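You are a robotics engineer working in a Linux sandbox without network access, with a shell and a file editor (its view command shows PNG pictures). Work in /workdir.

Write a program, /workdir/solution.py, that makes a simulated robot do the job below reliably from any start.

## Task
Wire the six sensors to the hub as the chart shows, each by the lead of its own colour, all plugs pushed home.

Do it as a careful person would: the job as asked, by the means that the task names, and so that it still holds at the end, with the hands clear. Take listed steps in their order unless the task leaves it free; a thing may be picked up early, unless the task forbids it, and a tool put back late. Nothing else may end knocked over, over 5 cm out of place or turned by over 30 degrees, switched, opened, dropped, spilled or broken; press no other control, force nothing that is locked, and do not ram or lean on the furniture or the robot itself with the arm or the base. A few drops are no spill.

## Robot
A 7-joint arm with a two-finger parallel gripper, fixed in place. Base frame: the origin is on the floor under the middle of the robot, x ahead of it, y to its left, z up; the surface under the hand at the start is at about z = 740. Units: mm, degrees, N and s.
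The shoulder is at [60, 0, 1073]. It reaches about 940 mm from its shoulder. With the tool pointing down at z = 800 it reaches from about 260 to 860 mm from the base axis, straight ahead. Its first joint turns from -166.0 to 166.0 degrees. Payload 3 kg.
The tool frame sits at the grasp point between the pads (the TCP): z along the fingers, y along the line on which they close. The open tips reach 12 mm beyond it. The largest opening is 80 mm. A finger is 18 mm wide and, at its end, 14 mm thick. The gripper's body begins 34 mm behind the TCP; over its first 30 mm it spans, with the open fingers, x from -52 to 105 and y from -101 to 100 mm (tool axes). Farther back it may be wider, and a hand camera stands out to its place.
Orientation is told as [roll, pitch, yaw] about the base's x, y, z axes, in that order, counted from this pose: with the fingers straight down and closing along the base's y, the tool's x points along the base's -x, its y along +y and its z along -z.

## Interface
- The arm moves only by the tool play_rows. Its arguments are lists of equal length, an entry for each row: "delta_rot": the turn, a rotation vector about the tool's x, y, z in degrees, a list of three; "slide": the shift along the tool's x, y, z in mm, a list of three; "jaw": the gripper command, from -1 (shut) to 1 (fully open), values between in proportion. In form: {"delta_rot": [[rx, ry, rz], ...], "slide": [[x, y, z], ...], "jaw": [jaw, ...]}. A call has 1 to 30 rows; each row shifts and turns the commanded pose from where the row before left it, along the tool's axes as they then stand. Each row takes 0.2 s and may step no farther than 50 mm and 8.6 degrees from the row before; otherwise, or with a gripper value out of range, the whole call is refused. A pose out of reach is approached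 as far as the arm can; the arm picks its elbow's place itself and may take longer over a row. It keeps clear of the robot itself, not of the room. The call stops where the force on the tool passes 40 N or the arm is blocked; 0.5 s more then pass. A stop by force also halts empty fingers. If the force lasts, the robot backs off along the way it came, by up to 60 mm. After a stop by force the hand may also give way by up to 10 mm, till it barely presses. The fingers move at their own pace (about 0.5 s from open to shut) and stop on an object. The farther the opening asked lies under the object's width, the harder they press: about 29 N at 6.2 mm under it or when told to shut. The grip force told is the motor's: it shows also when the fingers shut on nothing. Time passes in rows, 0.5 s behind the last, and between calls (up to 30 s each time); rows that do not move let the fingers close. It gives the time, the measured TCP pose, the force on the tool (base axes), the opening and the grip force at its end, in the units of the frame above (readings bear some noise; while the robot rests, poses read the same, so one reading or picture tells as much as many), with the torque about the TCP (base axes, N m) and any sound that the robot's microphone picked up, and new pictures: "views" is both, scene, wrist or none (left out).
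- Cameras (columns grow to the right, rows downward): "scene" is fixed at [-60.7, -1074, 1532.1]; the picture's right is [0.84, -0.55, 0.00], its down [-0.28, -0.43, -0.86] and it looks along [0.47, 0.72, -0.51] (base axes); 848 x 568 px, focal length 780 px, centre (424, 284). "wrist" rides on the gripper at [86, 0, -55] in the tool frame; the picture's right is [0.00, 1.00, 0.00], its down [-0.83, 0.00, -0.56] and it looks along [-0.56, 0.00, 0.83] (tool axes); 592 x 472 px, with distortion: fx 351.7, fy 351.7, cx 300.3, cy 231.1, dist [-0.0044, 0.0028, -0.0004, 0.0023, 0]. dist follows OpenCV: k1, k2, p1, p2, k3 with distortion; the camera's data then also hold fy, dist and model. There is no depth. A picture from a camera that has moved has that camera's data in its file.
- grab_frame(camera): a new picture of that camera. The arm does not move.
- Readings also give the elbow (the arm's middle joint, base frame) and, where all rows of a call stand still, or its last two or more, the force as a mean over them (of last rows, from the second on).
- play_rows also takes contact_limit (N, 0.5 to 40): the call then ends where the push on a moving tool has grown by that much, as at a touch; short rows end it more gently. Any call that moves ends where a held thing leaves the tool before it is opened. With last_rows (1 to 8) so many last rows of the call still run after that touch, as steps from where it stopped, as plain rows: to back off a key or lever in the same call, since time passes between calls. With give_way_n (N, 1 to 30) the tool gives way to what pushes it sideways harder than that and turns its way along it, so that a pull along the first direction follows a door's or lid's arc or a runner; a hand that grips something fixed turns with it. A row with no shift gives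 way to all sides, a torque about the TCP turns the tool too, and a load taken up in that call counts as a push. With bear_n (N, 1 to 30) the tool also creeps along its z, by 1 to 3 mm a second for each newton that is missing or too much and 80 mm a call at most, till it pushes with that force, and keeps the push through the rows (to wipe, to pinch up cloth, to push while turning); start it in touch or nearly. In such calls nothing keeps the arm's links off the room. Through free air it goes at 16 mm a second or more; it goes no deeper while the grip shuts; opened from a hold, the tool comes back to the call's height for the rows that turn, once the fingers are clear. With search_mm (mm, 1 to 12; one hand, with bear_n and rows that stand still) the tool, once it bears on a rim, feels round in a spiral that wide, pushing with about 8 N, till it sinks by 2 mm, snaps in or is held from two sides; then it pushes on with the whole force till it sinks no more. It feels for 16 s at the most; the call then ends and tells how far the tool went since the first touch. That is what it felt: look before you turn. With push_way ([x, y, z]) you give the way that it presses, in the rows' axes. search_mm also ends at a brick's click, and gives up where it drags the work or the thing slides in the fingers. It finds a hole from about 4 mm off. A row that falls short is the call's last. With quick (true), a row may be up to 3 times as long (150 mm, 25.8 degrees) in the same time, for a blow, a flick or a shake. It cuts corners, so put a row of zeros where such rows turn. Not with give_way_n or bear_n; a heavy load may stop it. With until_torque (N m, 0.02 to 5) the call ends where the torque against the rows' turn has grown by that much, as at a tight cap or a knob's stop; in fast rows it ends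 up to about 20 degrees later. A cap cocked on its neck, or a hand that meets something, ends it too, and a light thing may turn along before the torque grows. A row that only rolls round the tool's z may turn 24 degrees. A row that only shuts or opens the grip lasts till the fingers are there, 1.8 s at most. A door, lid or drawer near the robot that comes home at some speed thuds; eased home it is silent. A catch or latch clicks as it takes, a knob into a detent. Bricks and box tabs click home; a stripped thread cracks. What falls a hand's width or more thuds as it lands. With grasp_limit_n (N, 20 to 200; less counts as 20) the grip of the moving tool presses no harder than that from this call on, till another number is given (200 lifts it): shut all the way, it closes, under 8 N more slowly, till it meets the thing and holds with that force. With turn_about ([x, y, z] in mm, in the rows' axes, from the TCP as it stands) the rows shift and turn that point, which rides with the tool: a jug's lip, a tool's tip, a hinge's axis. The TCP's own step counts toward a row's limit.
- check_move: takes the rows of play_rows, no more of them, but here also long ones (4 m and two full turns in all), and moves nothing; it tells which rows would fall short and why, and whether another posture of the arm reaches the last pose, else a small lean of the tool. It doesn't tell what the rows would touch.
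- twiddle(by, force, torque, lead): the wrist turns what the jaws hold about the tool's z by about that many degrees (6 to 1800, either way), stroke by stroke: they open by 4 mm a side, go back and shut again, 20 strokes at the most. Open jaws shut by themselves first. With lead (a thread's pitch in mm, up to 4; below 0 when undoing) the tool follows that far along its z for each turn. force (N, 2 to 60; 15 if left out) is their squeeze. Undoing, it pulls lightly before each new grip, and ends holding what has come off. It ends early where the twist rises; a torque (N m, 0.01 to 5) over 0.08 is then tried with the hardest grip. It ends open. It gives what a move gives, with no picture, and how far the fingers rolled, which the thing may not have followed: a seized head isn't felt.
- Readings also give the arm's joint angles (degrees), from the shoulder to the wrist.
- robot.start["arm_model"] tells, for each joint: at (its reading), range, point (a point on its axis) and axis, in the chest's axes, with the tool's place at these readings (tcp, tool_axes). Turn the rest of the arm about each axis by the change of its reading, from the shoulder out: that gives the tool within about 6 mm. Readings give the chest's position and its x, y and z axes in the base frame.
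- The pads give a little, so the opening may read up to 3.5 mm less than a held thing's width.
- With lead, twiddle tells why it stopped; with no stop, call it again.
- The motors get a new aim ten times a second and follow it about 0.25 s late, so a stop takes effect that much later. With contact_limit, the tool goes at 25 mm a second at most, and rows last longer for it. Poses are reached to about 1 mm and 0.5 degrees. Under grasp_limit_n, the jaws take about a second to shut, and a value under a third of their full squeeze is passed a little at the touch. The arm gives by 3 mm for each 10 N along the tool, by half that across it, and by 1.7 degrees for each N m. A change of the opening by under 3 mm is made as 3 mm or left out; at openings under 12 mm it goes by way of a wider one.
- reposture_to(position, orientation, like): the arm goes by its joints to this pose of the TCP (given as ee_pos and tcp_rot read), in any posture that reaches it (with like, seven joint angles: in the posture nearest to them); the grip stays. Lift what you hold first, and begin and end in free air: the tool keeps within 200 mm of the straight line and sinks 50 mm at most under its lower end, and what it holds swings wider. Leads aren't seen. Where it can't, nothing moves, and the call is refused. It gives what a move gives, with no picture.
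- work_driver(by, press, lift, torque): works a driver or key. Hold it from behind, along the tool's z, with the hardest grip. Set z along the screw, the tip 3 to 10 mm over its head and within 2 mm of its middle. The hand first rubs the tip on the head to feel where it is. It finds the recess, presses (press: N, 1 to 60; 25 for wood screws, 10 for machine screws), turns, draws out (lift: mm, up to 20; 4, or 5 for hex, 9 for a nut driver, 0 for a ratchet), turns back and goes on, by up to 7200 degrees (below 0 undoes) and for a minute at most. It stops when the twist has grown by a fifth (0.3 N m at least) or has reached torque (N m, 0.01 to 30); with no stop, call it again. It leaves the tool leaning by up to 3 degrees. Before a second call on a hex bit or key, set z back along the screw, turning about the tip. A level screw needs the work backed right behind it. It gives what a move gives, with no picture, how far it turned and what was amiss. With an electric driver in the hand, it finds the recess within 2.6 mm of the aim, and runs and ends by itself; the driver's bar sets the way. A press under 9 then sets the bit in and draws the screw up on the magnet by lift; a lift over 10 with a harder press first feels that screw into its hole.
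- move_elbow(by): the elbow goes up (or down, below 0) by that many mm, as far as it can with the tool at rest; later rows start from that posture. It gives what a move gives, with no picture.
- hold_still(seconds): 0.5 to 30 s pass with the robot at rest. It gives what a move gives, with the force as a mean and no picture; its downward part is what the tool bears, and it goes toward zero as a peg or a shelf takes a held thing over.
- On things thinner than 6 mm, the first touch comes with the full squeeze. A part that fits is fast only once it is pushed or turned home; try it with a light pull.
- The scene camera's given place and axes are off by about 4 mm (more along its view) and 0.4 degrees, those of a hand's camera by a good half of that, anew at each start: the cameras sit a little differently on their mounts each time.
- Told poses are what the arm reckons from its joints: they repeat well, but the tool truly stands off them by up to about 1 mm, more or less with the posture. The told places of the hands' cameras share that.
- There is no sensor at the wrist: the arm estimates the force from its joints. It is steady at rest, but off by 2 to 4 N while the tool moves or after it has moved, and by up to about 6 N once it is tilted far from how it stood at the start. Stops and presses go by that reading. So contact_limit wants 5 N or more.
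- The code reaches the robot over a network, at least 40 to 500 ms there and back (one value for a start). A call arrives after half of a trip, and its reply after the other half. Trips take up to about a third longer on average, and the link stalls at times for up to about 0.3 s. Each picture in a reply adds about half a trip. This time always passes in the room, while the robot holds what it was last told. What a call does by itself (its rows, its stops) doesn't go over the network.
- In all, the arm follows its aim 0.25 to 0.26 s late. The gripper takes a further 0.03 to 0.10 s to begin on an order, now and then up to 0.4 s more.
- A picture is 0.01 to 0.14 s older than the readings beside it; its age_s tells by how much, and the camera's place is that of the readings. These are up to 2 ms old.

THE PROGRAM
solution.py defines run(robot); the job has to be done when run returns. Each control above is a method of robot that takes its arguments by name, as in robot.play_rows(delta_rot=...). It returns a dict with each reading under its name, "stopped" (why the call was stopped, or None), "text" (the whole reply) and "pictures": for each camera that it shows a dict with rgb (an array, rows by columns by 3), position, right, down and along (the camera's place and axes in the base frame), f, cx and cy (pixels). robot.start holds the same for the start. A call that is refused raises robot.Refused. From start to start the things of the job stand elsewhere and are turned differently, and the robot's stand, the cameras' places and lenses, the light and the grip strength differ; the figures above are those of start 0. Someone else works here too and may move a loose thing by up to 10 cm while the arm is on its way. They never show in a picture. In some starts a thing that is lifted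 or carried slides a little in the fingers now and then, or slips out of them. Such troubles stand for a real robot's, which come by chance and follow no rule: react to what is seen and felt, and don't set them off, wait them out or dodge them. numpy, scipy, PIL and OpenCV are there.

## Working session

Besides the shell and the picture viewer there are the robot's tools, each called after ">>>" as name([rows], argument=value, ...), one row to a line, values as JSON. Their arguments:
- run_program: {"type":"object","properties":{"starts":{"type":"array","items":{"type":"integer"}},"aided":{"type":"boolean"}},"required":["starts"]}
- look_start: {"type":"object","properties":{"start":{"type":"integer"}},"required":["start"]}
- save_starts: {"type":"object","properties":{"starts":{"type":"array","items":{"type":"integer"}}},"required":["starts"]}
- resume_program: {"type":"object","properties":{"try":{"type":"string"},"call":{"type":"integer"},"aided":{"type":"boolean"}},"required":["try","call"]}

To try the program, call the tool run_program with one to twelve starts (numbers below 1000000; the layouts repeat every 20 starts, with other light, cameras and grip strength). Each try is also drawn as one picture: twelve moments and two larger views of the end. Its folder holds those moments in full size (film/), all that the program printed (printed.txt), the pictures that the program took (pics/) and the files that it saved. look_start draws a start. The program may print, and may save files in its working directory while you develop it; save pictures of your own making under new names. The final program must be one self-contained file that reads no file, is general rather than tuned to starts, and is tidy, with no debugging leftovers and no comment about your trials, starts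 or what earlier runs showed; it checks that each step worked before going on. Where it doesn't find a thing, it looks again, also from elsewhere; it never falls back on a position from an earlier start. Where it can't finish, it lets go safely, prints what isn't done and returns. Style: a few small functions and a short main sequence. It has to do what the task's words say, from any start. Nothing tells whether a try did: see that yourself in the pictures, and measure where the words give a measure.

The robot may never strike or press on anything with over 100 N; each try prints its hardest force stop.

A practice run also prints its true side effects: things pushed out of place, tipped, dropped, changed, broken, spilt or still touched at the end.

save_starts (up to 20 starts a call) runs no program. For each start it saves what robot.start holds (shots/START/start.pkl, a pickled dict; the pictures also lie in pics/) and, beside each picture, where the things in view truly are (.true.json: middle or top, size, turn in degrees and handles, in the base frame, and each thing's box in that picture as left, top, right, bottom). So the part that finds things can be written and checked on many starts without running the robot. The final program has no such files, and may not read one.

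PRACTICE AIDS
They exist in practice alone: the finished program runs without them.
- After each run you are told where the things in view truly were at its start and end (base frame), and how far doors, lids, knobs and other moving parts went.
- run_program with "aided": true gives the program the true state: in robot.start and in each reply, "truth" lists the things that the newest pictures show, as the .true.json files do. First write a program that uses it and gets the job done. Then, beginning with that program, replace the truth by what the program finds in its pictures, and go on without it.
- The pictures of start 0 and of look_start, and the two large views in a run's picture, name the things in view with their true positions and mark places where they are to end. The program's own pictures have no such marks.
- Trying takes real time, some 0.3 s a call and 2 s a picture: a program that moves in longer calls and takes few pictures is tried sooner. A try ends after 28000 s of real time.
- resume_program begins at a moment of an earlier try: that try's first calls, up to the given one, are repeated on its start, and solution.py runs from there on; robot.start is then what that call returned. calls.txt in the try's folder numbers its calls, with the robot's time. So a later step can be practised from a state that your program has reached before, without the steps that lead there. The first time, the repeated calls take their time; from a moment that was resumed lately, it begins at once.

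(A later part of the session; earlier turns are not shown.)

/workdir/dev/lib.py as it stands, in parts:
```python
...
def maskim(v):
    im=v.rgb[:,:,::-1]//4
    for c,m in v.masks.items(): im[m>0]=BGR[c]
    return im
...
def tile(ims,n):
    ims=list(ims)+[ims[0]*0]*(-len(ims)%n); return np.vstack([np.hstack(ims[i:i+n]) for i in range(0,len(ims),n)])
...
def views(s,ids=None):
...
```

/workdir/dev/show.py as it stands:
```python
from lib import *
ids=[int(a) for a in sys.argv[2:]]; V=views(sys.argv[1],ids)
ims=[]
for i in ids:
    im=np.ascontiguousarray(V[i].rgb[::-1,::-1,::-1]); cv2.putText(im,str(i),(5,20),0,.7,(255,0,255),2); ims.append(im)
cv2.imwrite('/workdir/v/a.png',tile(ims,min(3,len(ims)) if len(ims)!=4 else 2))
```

```bash
cd /workdir; for s in 1 2 3 5; do head -1 runs/008_start$s/log.txt | tail -c 10; ls -l --time-style=full-iso runs/008_start$s/film.png | cut -c30-70; done; cat > dev/lg.sh <<'E'
#!/bin/bash
# compact log: drops surveys and uneventful moves
d=$(ls -d /workdir/runs/*_start$1 | tail -1); [[ $1 == *_* ]] && d=/workdir/runs/$1
grep -v "SURVEY\|dict_keys\|  took" $d/log.txt | awk '!(/play goal/ && / w 2[0-9.]+   elb/)' | sed -E 's/ dt[0-9.]+//; s/ +/ /g; s/\[ /[/g; s/ \]/]/g; s/\. / /g; s/play goal //; s/ t[0-9]+\]/]/; s/F changed by as much as was asked;?/LIM/; s/Trying again: //' | cut -c1-${2:-170}
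E
chmod +x dev/lg.sh; dev/lg.sh 1 | grep -v JOB | head -120
```

```text
 10:19:41
242 1970-01-01 00:00:00.000000000 +0000 r
 10:19:43
078 1970-01-01 00:00:00.000000000 +0000 r
 10:19:41
575 1970-01-01 00:00:00.000000000 +0000 r
 10:19:42
946 1970-01-01 00:00:00.000000000 +0000 r
[7] rig [597.4 357.7 739.6] 44.99 mount [-0.2 -0.1 1.5 0.2 0.1 -0.]
[8] chart v 9 None
[9] chart v 10 None
[10] chart v 11 {'orange': 5, 'white': 3, 'yellow': 6, 'red': 1, 'green': 4, 'blue': 2}
[16] site v15 white[-53.3 13.5 8.1] h-20.1 p0.1 q0.99 TRUE d[-1.2 0.3 -0.7] h-20 t90 26 974 9
[16] grip cost0.0 [-59.4 15.8 15.3 -20.1 19.1 0.] 28 True [0 0 1.5]
[22] held v19 white[-48 17.7 42.4] h-0.0 p-0.1 q0.85 exp d [1.7 0.4 -0.5] h-0.1 p-0.0 TRUE d[1.2 -0.3 -1.1] h0 t90 w 13.9
[24] [-11.9 19.4 49.3 -0.2 18.9 0.] off [-9.7 -0.9 0 0 -0.5 0.] F [-2.5 0.7 2.9] w 13.9 row 14: LIM t snap elb 1281
[25] HOME white 19
[28] [-204 280 275 0 0 0.] off [3.2 -1.1 1.5 0 -0.6 0.1] F [-1.3 -0.1 -0.4] w 79.7 elb 1398
[29] [-204 0 275 0 0 0.] off [3.1 -0.8 1.7 0.1 -0.6 0.1] F [-0.6 0.9 -0.2] w 79.7 elb 1399
[30] [-204 -280 275 0 0 0.] off [2.6 -1 2.2 0 -0.6 0.1] F [-0.5 -0.5 0.6] w 79.7 elb 1367
[33] site v23 white[-76.9 -42.7 8.2] h-16.3 p0.7 q0.99 TRUE d[-1.7 -0 0.2] h-16 t90 25 2084 36
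[33] grip cost0.3 [-83.2 -40.8 15.3 -16.3 19.7 0.] 28 True [0 0 1.5]
[39] held v27 white[-45.4 -256.4 43.7] h-0.1 p6.1 q0.82 exp d [-0.4 0.2 -1.2] h-0.1 p-0.9 TRUE d[-1.3 -0.5 -1.3] h0 t89 w 13.9
[41] [-14 -254.7 49.5 0 11.2 0.] off [-15.5 -2.5 -2 -0.2 -1.5 0.3] F [-6 1.3 1.1] w 13.9 row 12: LIM t elb 1219
[44] held v28 white[-45.9 -255.9 40.8] h-0.1 p-7.0 q0.87 exp d [0.9 0.1 1.3] h-0.2 p-0.8 TRUE d[-0.1 -0.3 -0.4] h1 t82 w 13.9
[47] [-13.5 -254.9 50.1 -0.2 17.4 0.] off [-7.5 -0.8 0.5 -0.2 -1.1 0.1] F [-26.7 4.3 6.5] w 13.9 snap elb 1220
[48] HOME white -255
[51] [-204 -280 275 0 0 0.] off [4 -0.2 2.6 -0.1 -0.7 0.] F [0.1 -0.3 0.8] w 79.9 elb 1367
[56] site v32 red[-76.9 132.2 8.5] h50.7 p-1.4 q1.00 TRUE d[-1 -1.6 -0.1] h51 t90 26 2821 63
[56] grip cost1.0 [-81 127.7 15.2 40.7 17.6 0.] 31 True [0 0 1.5]
[58] [-81 127.7 15.2 40.7 17.6 0.] off [-0 -0.5 0.5 0.1 -0.2 0.] F [0 -0.7 0.3] w 31.3 elb 1250
[62] held v36 red[-44.8 175.7 42.7] h-0.8 p3.3 q0.47 exp d [-1.9 -1 0.4] h0.1 p0.1 TRUE d[-1.3 -2 0.6] h-10 t92 w 13.9
[64] [-16.4 174 49.9 -9 15.5 0.] off [-14.9 -1.1 -0.3 -0.3 -0.3 -0.1] F [-4.2 -0.9 0.8] w 13.9 row 11: LIM t elb 1283
[67] held v37 red[-47.7 174.6 44.5] h-1.3 p1.0 q0.56 exp d [2.1 -0.1 -1.3] h0.2 p0.1 TRUE d[-0.5 -1.6 -0.2] h-9 t92 w 13.9
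[69] [-13.2 174.1 49.4 -7.5 14.6 0.] off [-16.3 -0.4 -4 -0.1 -1.1 -0.7] F [-5.9 -0.1 0.9] w 13.9 row 11: LIM t elb 1279
[70] [-29.8 174.1 49.4 -7.5 14.6 0.] off [0.2 -0.4 -4 -0 -1.1 -0.7] F [-5.4 -0.3 0.4] w 13.9 elb 1279
[71] [-37.9 173.6 49.2 -7.5 14.6 0.] off [0.8 -0.8 -4.5 -0.1 -1 -0.6] F [0.5 -0.1 -0.3] w 13.9 elb 1282
[72] held v38 red[-45.6 175.4 43.1] h-1.4 p10.6 q0.66 exp d [-0.6 0.6 -0.4] h-0.0 p-0.3 TRUE d[-2.6 -1 0.3] h-9 t99 w 13.9
[72] >> the red plug sits askew in the fingers.
[74] [-78 203.6 18.9 0 14.4 0.] off [-0.4 0.2 0.6 0.2 -0 -0.1] F [0.1 -0.2 0.1] w 13.9 elb 1282
[76] LAID red [-99.6 203.6 103 0 14.4 0.]
[82] site v42 red[-69.7 205.6 9.8] h27.0 p-6.9 q1.00 TRUE d[-1.8 -0.8 -0.4] h28 t83 26 3269 81
[82] grip cost3.7 [-75.4 206 14.6 27 12.1 0.] 28 True [0 0 1.5]
[88] held v46 red[-46.9 178.3 42.9] h0.4 p0.8 q0.80 exp d [0.2 -3.3 0.3] h0.0 p-0.3 TRUE d[-1.3 -1.1 -0.6] h1 t90 w 13.9
[90] [-13.2 174.9 46.7 -0.4 17.9 0.] off [-8.1 -0.4 1.3 -0 -0.4 -0.3] F [-23.7 0.2 7.] w 13.9 snap elb 1278
[91] HOME red 175
[99] site v50 red[-73.5 51.6 12.8] h58.3 p-19.9 q1.00 TRUE d[-0.9 -0.9 -0.4] h60 t70 14 647 36
[99] grip cost18.1 [-82.2 37.8 22.6 33.3 6 0.] 35 False [3.2 15.7 18.]
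[101] [-82.2 37.8 22.6 33.3 6 0.] off [-1 -1 1.1 -0 -0.5 -0.3] F [-0.6 -0.1 1.7] w 34.9 elb 1279
[102] [-82.2 37.8 22.6 33.3 6 0.] off [-0.3 -1.5 3.9 -0.1 -0.2 0.1] F [-2.1 -1.6 8.4] w 0.0 elb 1279
[103] [-82.2 37.8 22.6 33.3 6 0.] off [-0.6 -1.4 4.4 -0.1 -0.3 0.1] F [-1.7 1.7 0.5] w 34.7 elb 1280
[103] >> the red plug was not caught squarely.
[105] [-89.1 32.1 103 33.2 5.7 0.1] off [-0.3 1.2 -3.8 0.1 0 0.] F [-0.5 -0.5 0.6] w 34.9 elb 1324
[111] site v57 red[-62.7 37.1 12.7] h49.2 p-18.3 q1.00 TRUE d[-1 -1.3 -0.4] h53 t72 14 644 36
[111] grip cost11.5 [-68.1 35.8 21.5 29.2 5.7 0.] 35 True [-7.8 14 18.]
[113] [-68.1 35.8 21.5 29.2 5.7 0.] off [-1.8 -0.4 6 -0.2 0.3 -0.5] F [-4.3 1.6 2.6] w 34.0 row 20: LIM t elb 1269
[113] >> the fingers met something beside the red plug.
[121] site v64 blue[-161.4 161.1 8.1] h-34.4 p-1.7 q1.00 TRUE d[-1.4 -0.9 0.3] h-35 t90 26 1209 36
[121] grip cost0.0 [-166.5 164.6 15.1 -34.4 17.3 0.] 28 True [0 0 1.5]
[127] held v68 blue[-45.9 56.1 42.5] h-0.2 p1.6 q0.82 exp d [-0.4 -0 -0.4] h-0.2 p-0.0 TRUE d[-0.9 -0.4 -0.1] h0 t92 w 13.7
[129] [-13.8 56.6 49.6 0.1 17.3 0.] off [-8 -0.2 -0.9 -0 -0.4 -0.3] F [-22.6 3 3.2] w 13.7 snap elb 1256
[130] HOME blue 57
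[138] site v72 red[-61.4 33.4 12.6] h47.8 p-17.6 q1.00 TRUE d[-1 -0.4 -0.2] h52 t73 13 1417 54
[138] grip cost18.2 [-94.6 -5.1 27.9 49.2 20 0.] 16 False [-5.2 -6.1 1.5]
[140] [-94.6 -5.1 27.9 49.2 20 0.] off [-0.6 -1.8 0.5 -0.1 -0.3 -0.2] F [-0.4 -0.1 0.1] w 15.8 elb 1165
[142] [-111.8 -24.9 78 49.2 20 0.] off [-0.9 -1.2 -0.1 -0.1 -0.3 -0.2] F [0.3 0.1 -0.6] w 4.3 pop elb 1192
[144] [-202.4 2 19.3 1.2 19.7 0.] off [-0.5 -0.7 0.7 0 0.1 -0.5] F [-0.1 0.8 0.1] w 4.1 elb 1238
[146] LAID red [-232.3 1.3 103 1.2 19.7 0.]
[152] site v79 blue[-123.7 231.9 8.] h39.4 p-1.4 q1.00 TRUE d[-0.8 -1 0.4] h40 t90 26 1283 45
[152] grip cost0.0 [-128.6 228 15.2 39.4 17.6 0.] 28 True [0 0 1.5]
[158] held v83 blue[-45.7 331.9 42.3] h0.3 p3.4 q0.81 exp d [-0.3 0.9 -0.9] h0.0 p-0.0 TRUE d[-1.8 0.2 0.1] h0 t92 w 13.9
[161] [-15.6 336.2 49.8 -0.3 15.3 0.] off [-7.2 -1.7 -0.2 -0.1 -0.3 -0.5] F [-23.4 -3.9 4.4] w 13.9 snap elb 1199
[162] HOME blue 335
[167] [-204 -280 275 0 0 0.] off [-0.6 -0.4 3.8 0 0 -0.3] F [-0 0.7 -0.5] w 79.6 elb 1225
[170] site v87 red[-136.2 87.8 13.9] h104.9 p-24.9 q1.00 TRUE d[-0.4 -0.4 -0.5] h-79 t67 17 1910 45
[170] grip cost2.8 [-137.7 81.7 24.3 104.9 -5.9 0.] 28 True [2.1 -7.7 1.5]
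[176] held v91 red[-43.7 97.1 41.3] h0.3 p3.1 q0.75 exp d [-1.7 -3 0.4] h0.1 p0.1 TRUE d[-2.4 0.2 0.1] h1 t92 w 13.7
[178] [-20.6 95.4 50.4 -0.4 15.8 0.] off [-5.3 -1.2 0 -0.1 -0.1 -0.3] F [-23 -0.6 3.2] w 13.7 snap elb 1155
[179] HOME red 95
[187] site v95 orange[-60 -107.2 8.2] h5.2 p0.1 q1.00 24 1587 63
[187] grip cost0.0 [-66.4 -107.7 15.3 5.2 19.1 0.] 28 True [0 0 1.5]
[193] held v99 orange[-46.3 -58.5 42.9] h-0.0 p0.8 q0.96 exp d [0.8 0.8 -0.8] h-0.1 p0.2 w 13.9
[196] [-13.1 -56.4 49.1 -0.1 18.3 0.] off [-7.5 -1.1 0.6 -0 -0.3 -0.2] F [-3.5 -0.4 0.7] w 13.9 row 13: LIM t snap elb 1105
[197] HOME orange -57
[205] site v103 yellow[-31.3 -334.2 8.] h32.7 p-1.2 q1.00 TRUE d[-1.3 -0.5 -0.7] h33 t90 26 1743 72
[205] grip cost6.0 [-40.2 -338.7 15.6 12.7 22.8 0.] 35 True [0 0 1.5]
[206] [-65.8 -344.5 78 12.7 22.8 0.] off [0.2 -1.6 2.6 -0.2 -0.2 -0.2] F [-1.4 -0.6 -0.2] w 34.9 elb 1097
[207] [-40.2 -338.7 15.6 12.7 22.8 0.] off [-0.3 -2.6 1.4 -0.2 -0.2 -0.2] F [0.7 0 0.9] w 34.9 elb 1064
[208] [-40.2 -338.7 15.6 12.7 22.8 0.] off [-0.4 -2.7 2.3 -0.2 -0.1 -0.2] F [-0.3 -0.3 3.4] w 13.3 elb 1065
[211] held v107 yellow[-44.9 -177 42.8] h-0.1 p-0.2 q1.00 exp d [0 0 0.] h-0.1 p-0.2 TRUE d[0.3 -5.7 -0.5] h-21 t91 w 13.3
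[214] [-21 -174.2 51.7 -20.2 23.9 0.] off [-13.1 -2.7 -3.3 -1 -1.3 -0.6] F [-3.5 -0.4 0.9] w 13.5 row 12: LIM t elb 1173
[215] [-34.4 -174.2 51.7 -20.2 23.9 0.] off [0.2 -2.8 -3.2 -1 -1.3 -0.6] F [-2 -0.7 0.1] w 13.5 elb 1173
[216] [-43.9 -175.9 52.1 -20.2 23.9 0.] off [-0.5 -1.8 -3.1 -1 -1.2 -0.6] F [0.4 -0.5 -0.5] w 13.5 elb 1179
[217] [-57.9 -175.9 52.1 -20.2 23.9 0.] off [-0.3 -1.6 -2.9 -1 -1.2 -0.6] F [0 0 -0.2] w 13.5 elb 1186
[217] held v108 yellow[-46.5 -176.8 39.3] h-1.0 p-1.3 q1.00 exp d [0 0 0.] h-1.0 p-1.3 TRUE d[-2.3 -4.4 1.1] h-21 t97 w 13.5
[218] [-42.9 -175.9 52.1 -20.2 23.9 0.] off [-0.1 -1.8 -3.2 -1 -1.2 -0.6] F [0.6 -0.4 -0.5] w 13.5 elb 1179
[219] [-42.8 -174.1 55.3 -20.2 23.9 0.] off [0.4 -2.4 -3.4 -1 -1.2 -0.6] F [-0.5 -0.4 -0.5] w 13.5 elb 1181
[220] [-19.1 -173.5 55.5 -20.2 23.9 0.] off [-11.5 -3 -5.1 -1.1 -1.3 -0.4] F [-32.2 -0.2 -4.2] w 13.5 elb 1172
[223] held v109 yellow[-46.5 -175.7 42.7] h-0.0 p-0.0 q1.00 exp d [0 0 0.] h-0.0 p-0.0 TRUE d[-4.4 -3.5 0.7] h-18 t103 w 13.5
[226] [-18.8 -176 50.4 -20.2 23.9 0.] off [-10.1 -1.4 -3 -0.5 -0.8 -0.3] F [-27.2 4.2 -1.5] w 13.5 elb 1169
[229] held v110 yellow[-47.9 -175.1 40.8] h-0.0 p-0.0 q1.00 exp d [0 0 0.] h-0.0 p-0.0 TRUE d[-5.9 -2.7 1.6] h-16 t110 w 13.5
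[232] [-18.1 -173.8 53.4 -20.2 23.9 0.] off [-9.8 -1.1 -1.9 -0.5 -0.6 -0.2] F [-28.4 4.4 -1.] w 13.5 elb 1172
[235] held v111 yellow[-47.3 -173.8 44.5] h-0.0 p-0.0 q1.00 exp d [0 0 0.] h-0.0 p-0.0 TRUE d[-5.8 -3.2 1.9] h-15 t114 w 13.5
[238] [-18.7 -177.5 52.7 -20.2 23.9 0.] off [-9 -0.8 -0.4 -0.4 -0.3 -0.2] F [-23.5 3.4 2.4] w 13.5 elb 1172
[240] >> the yellow plug did not click home.
[242] [-88 -121.3 19.6 0 23.9 0.] off [-0.4 0 2.2 -0.1 0.2 0.1] F [4 1.1 3.3] w 13.5 elb 1170
[244] LAID yellow [-125 -121.3 103 0 23.9 0.]
[250] site v115 white[-109.6 57.8 10.6] h44.1 p-8.6 q0.99 TRUE d[-0.8 -0.8 -0.2] h47 t82 26 2041 81
[250] grip cost5.0 [-115.6 52 19.1 44.1 10.4 0.] 28 True [-18.7 -18.1 1.5]
[256] held v119 white[-39.6 18.9 40.8] h-0.3 p13.6 q0.87 exp d [-8.1 -0.8 2.4] h0.3 p-0.0 TRUE d[-5 -0.7 0.6] h-2 t98 w 13.3
[256] >> the white plug sits askew in the fingers.
[258] [-88 -1.9 19.3 0 19 0.] off [-1.8 -0.7 0.9 -0.1 -0 0.] F [0.7 -0.7 0.1] w 13.3 elb 1257
[260] LAID white [-116.8 -1.9 103 0 19 0.]
[266] site v123 white[-79.8 -1.1 8.3] h-177.9 p-3.8 q0.91 TRUE d[9 0.1 0.1] h2 t90 1 2817 81
[266] grip cost15.9 [-76.4 -1 13.9 2.1 6 0.] 25 False [0 0 1.5]
[272] [-129.7 -9.1 17.9 110 6.2 0.] off [-1.6 -1 1.6 -0.3 0.1 -0.2] F [-0.6 -0.6 0.1] w 13.7 elb 1279
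[274] LAID white [-126.5 -17.8 103 110 6.2 0.]
[280] site v130 white[-126.5 -4.9 8.3] h73.4 p-2.6 q1.00 TRUE d[-0.9 -1.7 0.] h75 t90 26 1754 81
[280] grip cost4.0 [-127.5 -10.7 15 93.4 16.4 0.] 35 True [0 0 1.5]
[282] [-127.5 -10.7 15 93.4 16.4 0.] off [-1.2 -1.1 1.1 -0.2 -0.2 0.1] F [0.3 -1 -0.2] w 34.7 elb 1268
[286] held v134 white[-48 17.7 43.3] h-0.0 p0.1 q1.00 exp d [0 0 0.] h-0.0 p0.1 TRUE d[0.5 3.3 0.1] h21 t90 w 13.7
[289] [-14.4 20.3 49.2 19.8 19 0.] off [-17.9 -1.9 0.4 0.4 -0.2 -0.] F [-5.8 0.3 2.3] w 13.9 row 10: LIM t elb 1254
[292] held v135 white[-47.8 21.9 45.4] h0.0 p-4.0 q0.45 exp d [2.2 -3.8 -2.6] h0.0 p-0.2 TRUE d[3.1 -1 -2.] h24 t92 w 13.9
[295] [-13.9 16.7 46.3 19.7 23 0.] off [-14 -1.1 -5.5 1.1 -1.2 0.] F [-4.6 -0.4 0.7] w 13.9 row 13: LIM t elb 1247
[298] held v136 white[-45.2 19.3 41.8] h-0.2 p0.0 q0.45 exp d [0 0 0.] h-0.2 p0.0 TRUE d[-1.5 -1.8 -1.4] h43 t109 w 13.9
[300] [-14.3 15.3 45.5 19.7 23 0.] off [-12.7 -0.2 -2.2 0.1 -0.3 -0.1] F [-4 0.3 0.2] w 13.7 row 12: LIM t elb 1249
[303] held v137 white[-44.3 18.9 41.6] h-0.2 p-8.9 q0.50 exp d [-1.2 0.3 -2.] h0.1 p0.1 TRUE d[-2.5 -1.5 -2.2] h46 t115 w 13.7
[305] [-15.6 16.5 46.2 19.7 32.6 0.] off [-5.7 0.9 -5.2 0.5 -0.4 -0.2] F [-17.7 3.6 -6.3] w 13.9 elb 1246
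```

```bash
cd /workdir && dev/lg.sh 1 150| grep -v "JOB\| off " | sed -n '88,150p'; echo; dev/lg.sh 2 150| grep -v " off " | sed -n '1,60p'
```

```text
[367] site v165 yellow[-70.3 -292.7 8.2] h-45.9 p0.2 q1.00 TRUE d[-1.1 -0.3 0.2] h-46 t90 26 3631 99
[367] grip cost11.3 [-71.9 -288.4 15.6 -25.9 24.2 0.] 35 True [-34.2 16.6 1.5]
[373] held v169 yellow[-44.3 -98.1 39.8] h0.0 p0.3 q0.39 exp d [-2.4 1.5 0.9] h-0.4 p-0.6 TRUE d[-2.5 3.8 0.5] h20 t91 w 13.9
[379] held v170 yellow[-44.6 -96.1 39.5] h0.2 p-4.3 q0.45 exp d [-0.6 -0.1 0.9] h-0.1 p-0.5 TRUE d[-3.6 3.2 1.9] h20 t90 w 13.9
[385] held v171 yellow[-45.8 -95 42.1] h0.0 p0.2 q0.45 exp d [0 0 0.] h0.0 p0.2 TRUE d[-4.5 2.8 1.3] h17 t104 w 14.0
[390] held v172 yellow[-46.5 -95.3 40.1] h0.0 p0.1 q0.45 exp d [0 0 0.] h0.0 p0.1 TRUE d[-5.9 2.4 2.3] h14 t111 w 14.0
[395] held v173 yellow[-45.3 -94.1 44.8] h0.0 p0.1 q0.45 exp d [0 0 0.] h0.0 p0.1 TRUE d[-5.7 2.6 1.6] h12 t118 w 13.9
[399] >> the yellow plug did not click home.
[403] LAID yellow [-145 -123.3 103 0 24 0.]
[409] site v177 yellow[-96.2 -126.7 8.6] h-7.2 p-0.3 q1.00 TRUE d[-1.5 -0.1 -0.2] h-7 t90 24 2771 90
[409] grip cost3.9 [-102.8 -128.9 15.3 -7.2 18.7 0.] 28 True [0 0 1.5]
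[415] held v181 yellow[-46.1 -99.9 44.7] h-0.3 p3.8 q1.00 exp d [-0.2 3.2 -0.1] h-0.2 p0.1 TRUE d[-2.1 -0.1 -0.3] h0 t93 w 13.9
[419] HOME yellow -95
[427] site v185 orange[-48.4 -182.2 8.5] h-4.6 p0.0 q1.00 12 2298 108
[427] grip cost0.6 [-54.7 -181.7 15.3 -4.6 19 0.] 28 True [0 0 1.5]
[433] held v189 orange[-45.4 -336.1 43.9] h-0.3 p1.4 q0.95 exp d [0.2 0.3 -0.3] h-0.2 p0.0 w 13.9
[437] HOME orange -335
[445] >> the yellow plug is not where it was seen.
[452] >> the yellow plug is not where it was seen.
[459] >> the yellow plug is not where it was seen.
[466] site v211 yellow[-84.6 -23.5 9.4] h59.2 p-4.0 q0.88 TRUE d[-1 -0.8 -1.] h60 t87 3 3691 117
[466] grip cost26.8 [-93.7 -38.2 14.5 14.2 6 0.] 43 False [-41.2 24.6 18.]
[474] LAID yellow [-186.2 -13.4 103 -45.2 5.8 0.]
[480] site v218 yellow[-149 -25.3 8.4] h-2.3 p-0.1 q1.00 TRUE d[-1.7 -0.4 -1.] h-2 t90 6 1104 81
[480] grip cost0.3 [-155.3 -25.1 15.3 -2.3 18.9 0.] 28 True [0 0 1.5]
[486] held v222 yellow[-45.9 -176.4 42.] h0.0 p1.0 q0.93 exp d [0.2 0.4 0.1] h-0.2 p0.1 TRUE d[-1.6 -0.7 -0.6] h0 t90 w 14.0
[489] HOME yellow -175
[497] site v226 green[-41.6 296.9 8.3] h12.9 p-0.9 q1.00 TRUE d[-0.9 -0.9 -0.9] h13 t90 25 2876 108
[497] grip cost4.9 [-47.1 292.6 15.2 12.9 18.1 0.] 28 True [0 0 1.5]
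[503] held v230 green[-47.1 -21.4 43.2] h-0.1 p1.4 q0.94 exp d [0.5 2.2 -1.] h0.0 p-0.2 TRUE d[-1.1 -0.8 -0.8] h0 t91 w 13.9
[506] HOME green -19
[517] site v237 green[-58.5 325.4 3.9] h158.0 p59.6 q0.49 TRUE d[-3.1 1 4.5] h68 t90 1 2240 117
[517] grip cost30.8 [-61.7 326.7 15.4 -22 20 0.] 25 False [-35.2 14.3 1.5]
[521] >> the green plug was not caught squarely.
[529] site v244 green[-42.5 312.5 8.6] h66.0 p-0.9 q0.93 TRUE d[-1.5 -1 -0.2] h66 t90 26 2429 126
[529] grip cost19.9 [-93.1 213.1 13.9 36.8 6 0.] 26 False [0 0 1.5]
[530] >> the green plug has moved.
[534] >> 11 of 12 plugs are home.

[7] rig [668 426.8 739.2] 45.04 mount [2.3 0 6.3 0.1 0 0.1]
[8] chart v 9 None
[9] chart v 10 None
[10] chart v 11 None
[11] chart v 12 {'orange': 5, 'white': 3, 'yellow': 6, 'red': 1, 'green': 4, 'blue': 2}
[14] JOB red[-43.9 70.9 7.4] h11.2 p-0.0 q1.00 -> 175
[17] site v16 red[-44.5 70.9 8.1] h10.6 p-1.0 q1.00 TRUE d[0.2 0.7 -0.3] h11 t90 25 1936 9
[17] grip cost0.0 [-50.7 69.7 15.2 10.6 18 0.] 28 True [0 0 1.5]
[23] held v20 red[-46.4 174.4 43.] h0.1 p2.8 q0.77 exp d [-0.2 0.7 -0.8] h-0.1 p-0.1 TRUE d[-0.1 1.2 -0.2] h-0 t92 w 13.5
[26] HOME red 175
[31] JOB red[-31 8.6 7.4] h-11.6 p-0.0 q1.00 -> 95
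[34] site v24 red[-31.4 8.8 8.1] h-11.2 p-0.8 q1.00 TRUE d[-0.3 0.5 0.7] h-11 t90 26 541 9
[34] grip cost2.0 [-41.4 10.8 15.6 -11.2 23.2 0.] 28 True [0 0 1.5]
[40] held v28 red[-45.2 91.6 41.6] h-0.2 p1.7 q0.89 exp d [-1.9 2.1 -0.4] h-0.0 p-0.2 TRUE d[-2 -0.2 0.2] h-0 t90 w 13.5
[44] HOME red 95
[49] JOB white[-67.5 -67.3 7.4] h9.7 p0.0 q1.00 -> 19
[52] site v32 white[-68.3 -66.8 8.4] h9.9 p-0.4 q0.99 TRUE d[0.5 0.6 -0.6] h10 t90 24 1454 36
[52] grip cost0.0 [-74.5 -67.9 15.2 9.9 18.6 0.] 28 True [0 0 1.5]
[58] held v36 white[-47.8 16.3 43.2] h-0.1 p2.5 q0.84 exp d [-0.2 1.4 -0.9] h0.2 p-0.3 TRUE d[-0.2 0.8 -0.4] h-0 t91 w 13.8
[62] HOME white 19
[67] JOB blue[-158.2 168.4 7.4] h-12.3 p0.0 q1.00 -> 57
[70] >> the blue plug is not where it was seen.
[74] JOB orange[-61 -213.4 7.4] h-28.5 p-0.0 q1.00 -> -57
[77] site v46 orange[-61.9 -212.5 8.2] h-28.0 p-0.5 q1.00 26 2154 90
[77] grip cost1.2 [-67.6 -209.9 15.2 -18 18.5 0.] 31 True [0 0 1.5]
[83] held v50 orange[-48.5 -62 43.5] h-0.2 p-1.0 q0.51 exp d [0.9 2.2 -1.1] h-0.2 p-0.1 w 13.8
[89] held v51 orange[-39.6 -56.7 42.5] h0.2 p-2.8 q0.52 exp d [-5.3 -0.5 -0.4] h0.0 p0.3 w 13.8
[95] held v52 orange[-37.9 -56.1 43.5] h1.2 p-3.0 q0.65 exp d [-6.6 -0.4 -0.7] h0.2 p0.0 w 13.5
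[102] held v53 orange[-43 -57.1 42.] h2.1 p-1.2 q0.79 exp d [-0.9 0.6 -0.7] h0.2 p0.2 w 13.5
[109] held v54 orange[-42.8 -55 45.2] h1.2 p0.3 q0.84 exp d [-1.6 -0.8 -0.1] h-0.1 p0.1 w 13.8
[115] >> the orange plug did not click home.
[119] LAID orange [-115 -69.4 103 0 24 0.]
[122] JOB blue[-158.4 168.6 7.4] h-12.5 p0.0 q1.00 -> 57
[125] >> the blue plug is not where it was seen.
[129] JOB orange[-100.2 -262.4 7.4] h-50.2 p-0.0 q1.00 -> -335
[132] site v64 orange[-100.7 -262 8.5] h-50.7 p1.4 q1.00 26 2886 63
[132] grip cost0.2 [-104.9 -256.9 15.4 -50.7 20.4 0.] 28 True [0 0 1.5]
[138] held v68 orange[-45.2 -334.8 43.3] h-0.2 p-0.6 q0.83 exp d [1.2 -1.1 0.5] h0.0 p0.3 w 14.1
[142] HOME orange -335
[147] JOB blue[-158.5 168.6 7.4] h-12.5 p0.0 q1.00 -> 57
[150] >> the blue plug is not where it was seen.
[154] JOB blue[-158.5 169 7.4] h-12.9 p0.1 q1.00 -> 57
[157] >> the blue plug is not where it was seen.
[161] JOB blue[-158.5 168.8 7.4] h-12.3 p-0.0 q1.00 -> 57
[164] >> the blue plug is not where it was seen.
[168] JOB blue[-158.1 168.9 7.4] h-12.3 p0.0 q1.00 -> 57
[171] >> the blue plug is not where it was seen.
[175] JOB blue[-158 168.9 7.4] h-12.3 p0.0 q1.00 -> 57
[178] >> the blue plug is not where it was seen.
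[182] JOB blue[-158.5 169.2 7.4] h-11.7 p0.0 q1.00 -> 57
[185] >> the blue plug is not where it was seen.
[189] JOB white[-19.7 -109.3 7.4] h-15.8 p0.0 q1.00 -> -255
[192] site v108 white[-21.2 -108.6 8.4] h-14.7 p-0.3 q1.00 TRUE d[0 -0.2 -0.6] h-15 t90 26 1230 45
[192] grip cost14.2 [-61.6 -99 13.9 -9.6 6 0.] 16 False [0 0 1.5]
[200] LAID white [-120.8 -151.2 103 5 6.4 0.]
[203] JOB blue[-158.1 169 7.4] h-12.4 p0.0 q1.00 -> 57
[206] >> the blue plug is not where it was seen.
[210] JOB blue[-158.1 169.2 7.4] h-12.1 p0.0 q1.00 -> 57
[213] >> the blue plug is not where it was seen.
[217] JOB blue[-158.5 169 7.4] h-12.2 p0.0 q1.00 -> 57
```

```bash
cd /workdir && python3 dev/show.py 1 50 51 53 27 119 124
```

```text
(no output)
```

View /workdir/v/a.png

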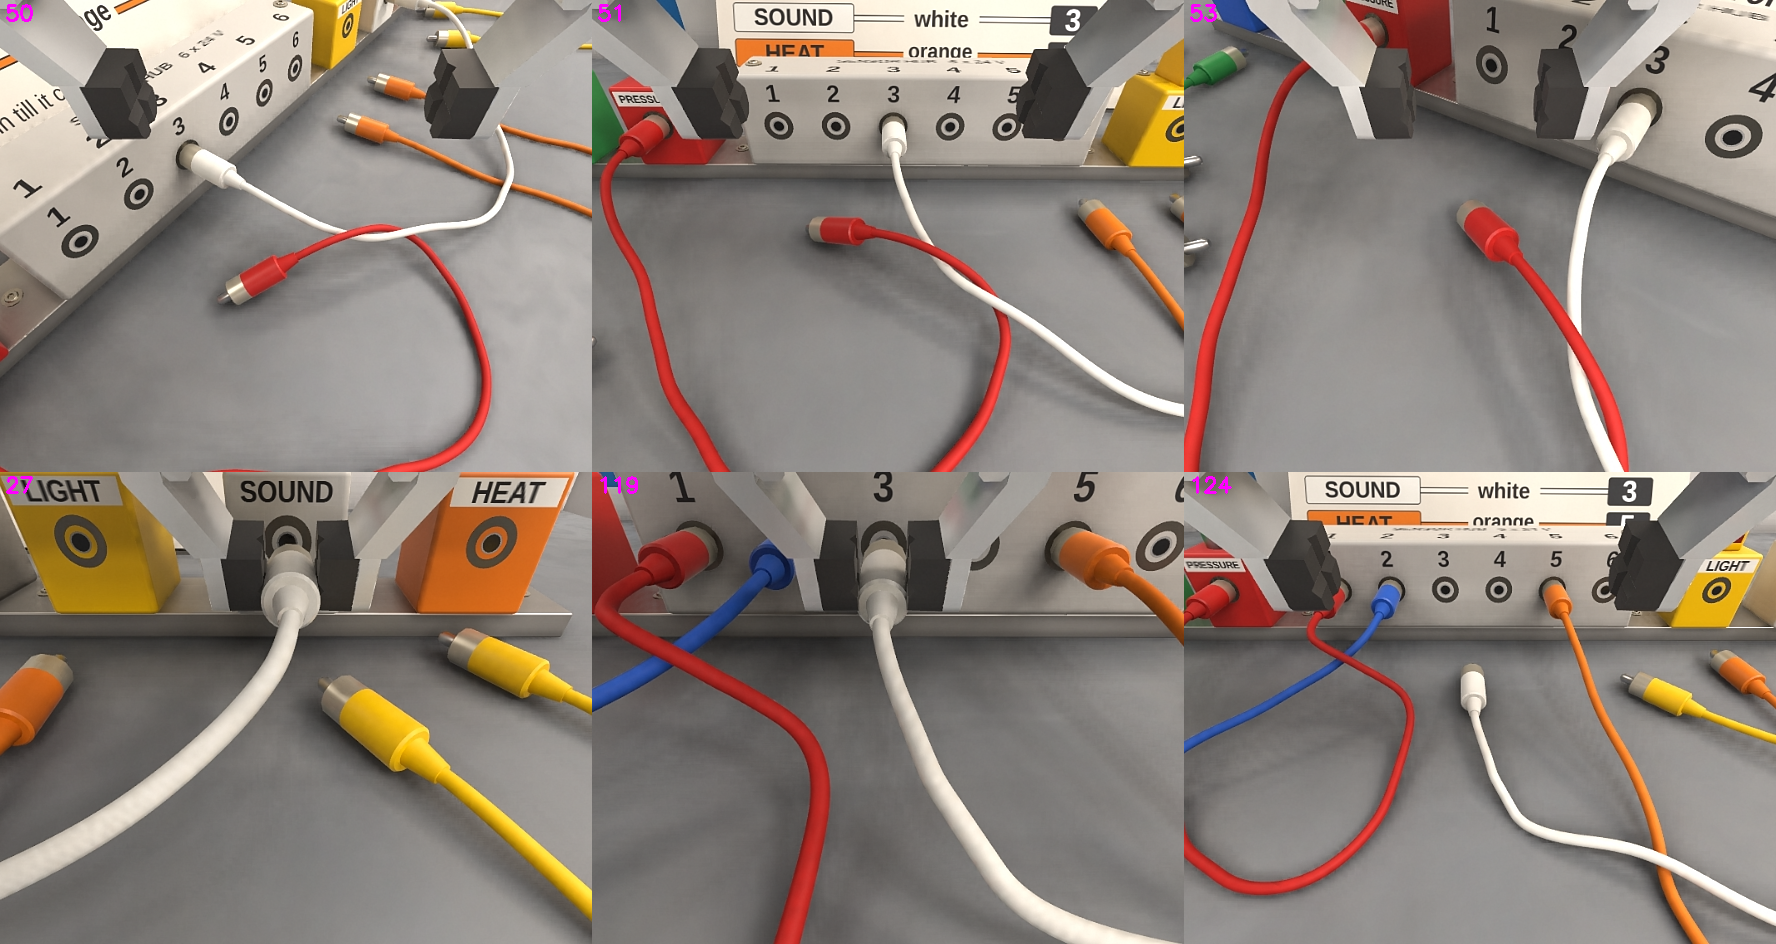

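```bash
cd /workdir && grep -B2 "not where\|cannot be" runs/008_start{1,2,5}/log.txt | grep -A1 SURVEY | cut -c1-100 | sed -n '1,14p;52,54p;80,90p'; cat > dev/showm.py <<'E'
from lib import *
ims=[]
for a in sys.argv[1:]:
    s,i=a.split(':'); i=int(i); V=views(s,range(i,i+3))
    ims+=[v.rgb[::-1,::-1,::-1] for v in V.values()]+[maskim(v)[::-1,::-1] for v in V.values()]
cv2.imwrite('/workdir/v/a.png',cv2.resize(tile(ims,3),None,fx=.8,fy=.8,interpolation=cv2.INTER_AREA))
E
python3 dev/showm.py 2:40 1:193
```

```text
runs/008_start1/log.txt-[442 t1154] SURVEY v192 dt0.5 g255(-57,358,15) g-19(-41,297,13) y-175(-81,-2
runs/008_start1/log.txt-[442 t1154] JOB dt0.0 yellow[-80.7 -23.6   7.4] h64.4 p0.1 q0.92 -> -175
--
runs/008_start1/log.txt-[449 t1174] SURVEY v198 dt0.5 g255(-57,358,15) g-19(-41,297,12) y-175(-81,-2
runs/008_start1/log.txt-[449 t1174] JOB dt0.0 yellow[-80.6 -24.1   7.4] h63.8 p0.1 q0.93 -> -175
--
runs/008_start1/log.txt-[456 t1195] SURVEY v204 dt0.6 g-19(-41,297,13) g255(-57,358,16) y-175(-81,-2
runs/008_start1/log.txt-[456 t1195] JOB dt0.1 yellow[-80.5 -23.9   7.4] h63.7 p0.1 q0.90 -> -175
--
runs/008_start2/log.txt-[67 t160] SURVEY v39 dt0.8 b335(-144,228,-13) b57(-158,168,-12) g-19(-60,216
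runs/008_start2/log.txt-[67 t160] JOB dt0.2 blue[-158.2  168.4    7.4] h-12.3 p0.0 q1.00 -> 57
--
runs/008_start2/log.txt-[122 t276] SURVEY v57 dt0.8 b57(-158,169,-13) b335(-144,228,-13) g-19(-60,21
runs/008_start2/log.txt-[122 t276] JOB dt0.2 blue[-158.4  168.6    7.4] h-12.5 p0.0 q1.00 -> 57
runs/008_start2/log.txt-[298 t734] SURVEY v188 dt0.8 b57(-158,169,-12) b335(-145,228,-13) g-19(-60,2
runs/008_start2/log.txt-[298 t734] JOB dt0.2 blue[-158.3  169.2    7.4] h-11.9 p0.0 q1.00 -> 57
--
```

View /workdir/v/a.png

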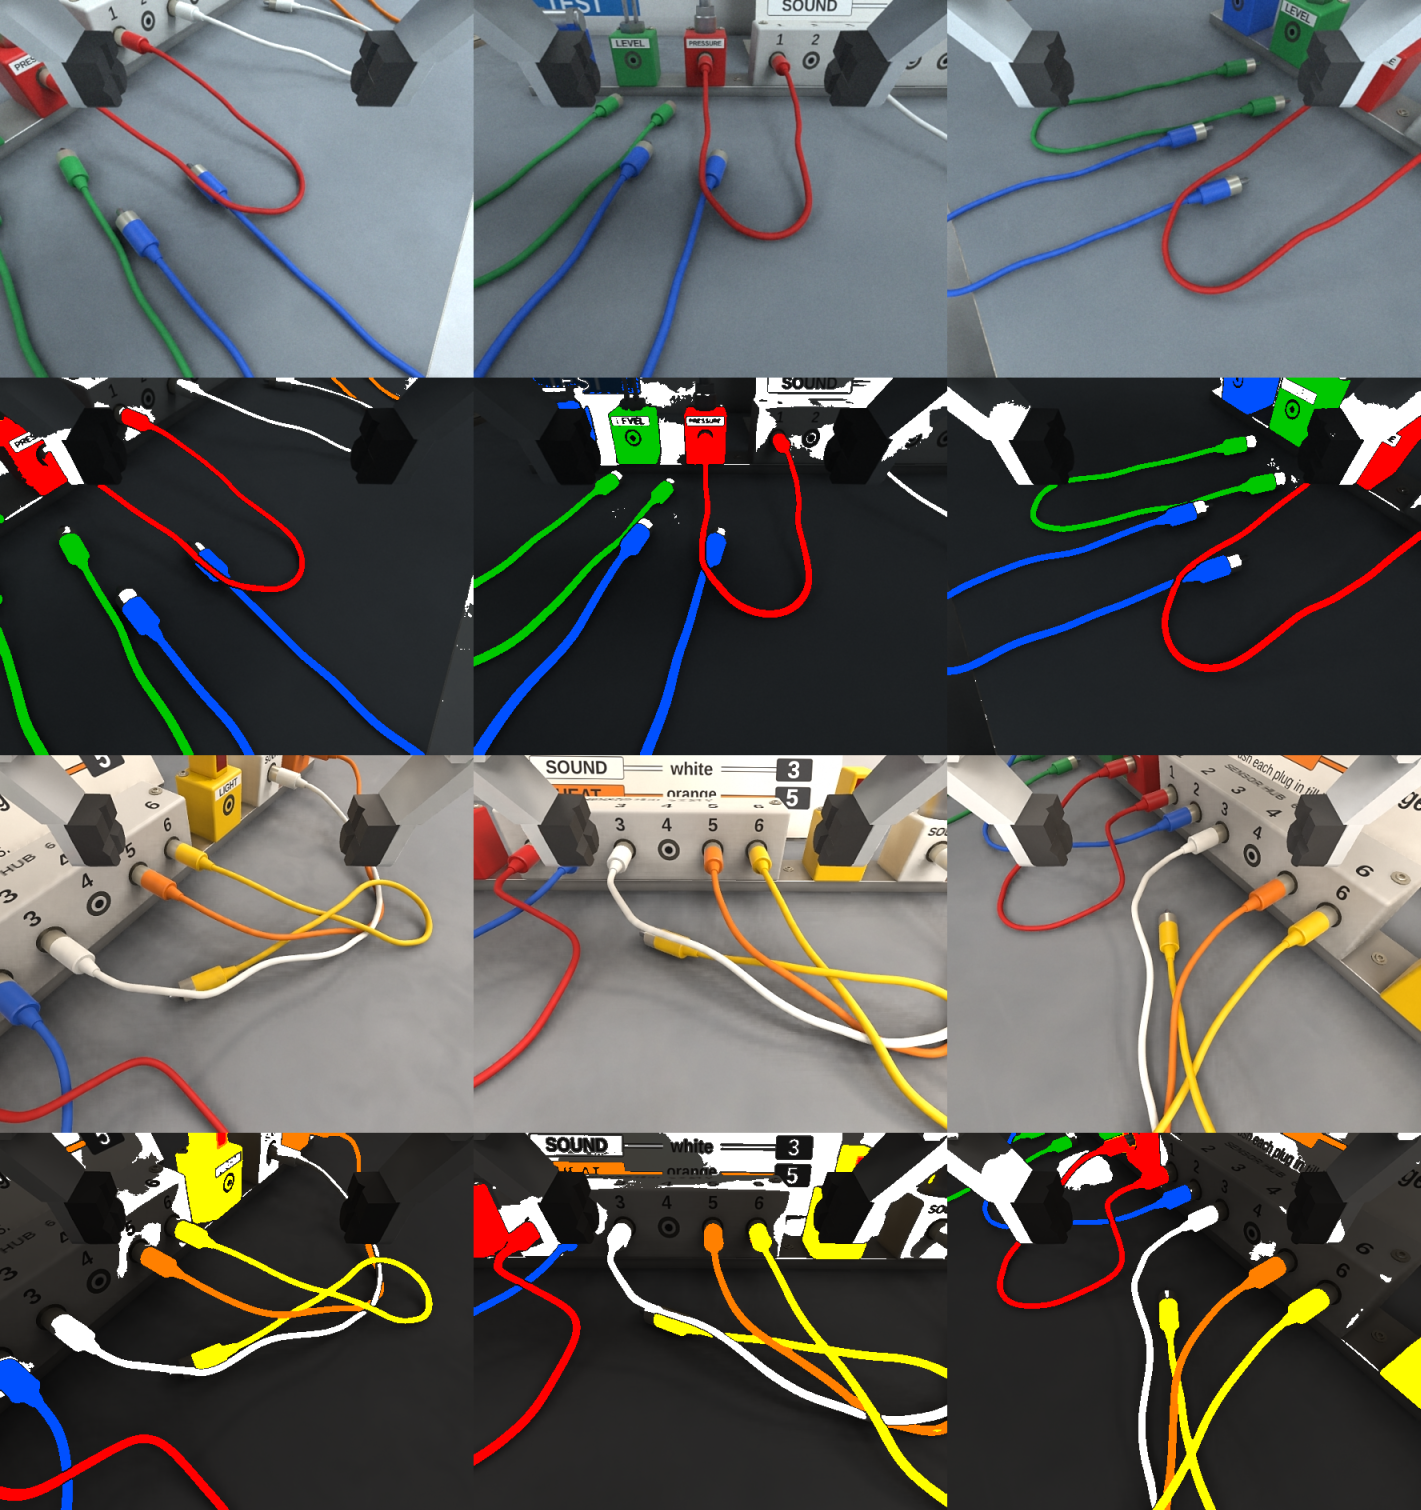

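```bash
cd /workdir && dev/lg.sh 2 150 | grep -A9 "^.192. site"; dev/lg.sh 2 150 | grep -B2 "cannot be" | head -3;  dev/lg.sh 5 150 | grep -v "JOB\|w 79\." | grep -B3 "met some\|squarely\|askew\|pop\|passed\|not where"; grep seat runs/008_start5/log.txt | cut -d'>' -f3 | tr '\n' ';'; python3 dev/show.py 3 9 10 11 12 13
```

```text
[192] site v108 white[-21.2 -108.6 8.4] h-14.7 p-0.3 q1.00 TRUE d[0 -0.2 -0.6] h-15 t90 26 1230 45
[192] grip cost14.2 [-61.6 -99 13.9 -9.6 6 0.] 16 False [0 0 1.5]
[194] [-61.6 -99 13.9 -9.6 6 0.] off [-0.3 -2.5 0.1 -0.1 0.4 -0.5] F [-0.7 0.7 0.6] w 15.6 elb 1164
[198] [-111.2 -150.4 17.9 5 6.4 0.] off [-0.5 -2.6 0.2 -0.3 0.1 -0.7] F [0.5 -0.6 0.5] w 3.0 elb 1178
[200] LAID white [-120.8 -151.2 103 5 6.4 0.]
[203] [-204 280 275 0 0 0.] off [0.5 0.3 -3.4 -0.2 0 -0.7] F [0.4 -1 0.1] w 80.1 elb 1373
[203] JOB blue[-158.1 169 7.4] h-12.4 p0.0 q1.00 -> 57
[204] [-201.2 195.1 135 -55 0 0.] off [0.5 -1.3 -2.7 -0.2 0.3 -0.4] F [-0.9 -0.8 0.] w 80.1 elb 1339
[205] [-239.6 175.4 105.8 0 16 0.] off [-0.3 -1.6 -2.9 -0.4 -0.1 -0.5] F [-0.1 0.7 0.5] w 80.1 elb 1345
[206] >> the blue plug is not where it was seen.
[256] JOB white[-9.2 -86.2 7.4] h-44.2 p-0.1 q0.87 -> -255
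[259] site v153 white[-16.7 -83.6 14.3] h-33.9 p-25.8 q0.79 TRUE d[0.5 1 -0.5] h7 t65 2 1713 63
[259] >> the white plug cannot be reached.
[45] site v28 white[-49.1 26.4 8.3] h-25.2 p-0.5 q1.00 TRUE d[-0.3 -0.7 0.5] h-25 t90 24 2070 45
[45] grip cost20.6 [-88 40.9 13.9 21.1 6 0.] 26 False [24.3 9.3 1.5]
[47] [-88 40.9 13.9 21.1 6 0.] off [22.7 8.9 14 -0 -0.2 -0.1] F [0.4 -1.1 1.5] w 25.8 row 13: LIM t elb 1237
[47] >> the fingers met something beside the white plug.
--
[69] site v42 white[-45.1 26.6 8.6] h-22.2 p-1.2 q1.00 TRUE d[-0.8 -1.6 0.3] h-22 t90 24 1914 36
[69] grip cost19.8 [-94.8 38.8 13.9 11.3 6 0.] 16 False [37.3 7.5 1.5]
[71] [-94.8 38.8 13.9 11.3 6 0.] off [36.7 5.1 13.9 -0.6 -0.1 0.1] F [0.1 -0.9 1.5] w 15.6 row 13: LIM t elb 1229
[71] >> the fingers met something beside the white plug.
--
[117] [-13.8 97.7 49.7 -0.3 18.2 0.] off [-6.3 -2.7 0.2 -0.4 -0.3 -0.5] F [-21.1 -0.1 6.6] w 14.1 snap elb 1205
[118] [-20.5 97.7 49.7 -0.3 18.2 0.] off [0.2 -2.7 0 -0.5 0.2 -0.4] F [1.6 0.9 2.] w 14.1 elb 1206
[118] HOME red 95
[126] >> the white plug is not where it was seen.
[133] site v77 white[-91.1 -33.4 9.3] h-3.6 p-4.0 q0.73 TRUE d[-0.9 -1.6 -0.4] h3 t90 25 1308 36
[133] grip cost8.9 [-100.1 -33.2 15.4 6.4 20 0.] 25 True [-8 -0.9 1.5]
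[135] [-100.1 -33.2 15.4 6.4 20 0.] off [-10.2 -2.1 3.7 0.1 -0 -0.4] F [-0.9 -1.2 6.5] w 25.1 row 17: LIM t elb 1215
[135] >> the fingers met something beside the white plug.
--
[177] held v102 white[-48.2 14.9 42.3] h1.6 p-0.7 q0.56 exp d [1.7 2.4 -0.3] h-0.3 p0.1 TRUE d[1.6 0.9 -0.5] h10 t89 w 14.1
[180] [-11.4 21.8 49.1 7.9 19.9 0.] off [-19.5 -2 -1.5 -0.1 -0.6 -0.3] F [-1.8 1.2 0.5] w 14.1 row 8: LIM th elb 1198
[183] held v103 white[-47.1 16.9 38.5] h1.2 p-19.8 q0.82 exp d [2.1 0 3.4] h-0.1 p-0.5 TRUE d[3.3 0.4 3.3] h8 t90 w 14.1
[183] >> the white plug sits askew in the fingers.
--
[239] HOME yellow -95
[247] site v131 orange[-54.8 -201.3 8.5] h-4.9 p0.5 q1.00 26 2353 63
[247] grip cost0.0 [-61.2 -200.8 15.3 -4.9 19.5 0.] 28 True [0 0 1.5]
[250] [-61.2 -200.8 15.3 -4.9 19.5 0.] off [0.9 -1.1 -0.2 -0.1 -0.1 -0.2] F [1 -1 0.9] w 19.0 row 1: F passed its limit at 40 N (the readi elb 1163
[251] >> the orange plug was not caught squarely.
--
[464] grip cost10.1 [-53.6 170.4 15.5 -15.6 22.5 0.] 35 True [0 0 1.5]
[466] [-53.6 170.4 15.5 -15.6 22.5 0.] off [0.7 -1.3 -0.3 -0.2 -0.1 -0.2] F [0.6 0.7 1.4] w 34.2 elb 1202
[470] held v220 red[-37.5 174.2 40.8] h0.4 p17.1 q0.59 exp d [-8 -0.6 1.2] h-0.2 p0.1 TRUE d[-6.8 -2.1 1.] h18 t89 w 13.7
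[470] >> the red plug sits askew in the fingers.
--
[492] held v229 red[-42.7 174.8 42.4] h0.6 p2.3 q0.62 exp d [-2.3 -0.5 0.4] h-0.2 p-0.1 TRUE d[-0.9 0.8 -0.5] h11 t93 w 13.7
[495] [-15.3 176.5 48.2 8.2 16.5 0.] off [-14.1 -0.8 -5.2 -0.1 -1.1 -0.1] F [-3.1 -1.1 2.7] w 14.1 row 11: LIM t elb 1182
[498] held v230 red[-48.6 174.5 44.9] h1.3 p8.8 q0.67 exp d [3.2 0.1 -1.7] h0.3 p-0.3 TRUE d[0 0.5 -1.1] h15 t100 w 14.1
[498] >> the red plug sits askew in the fingers.
```

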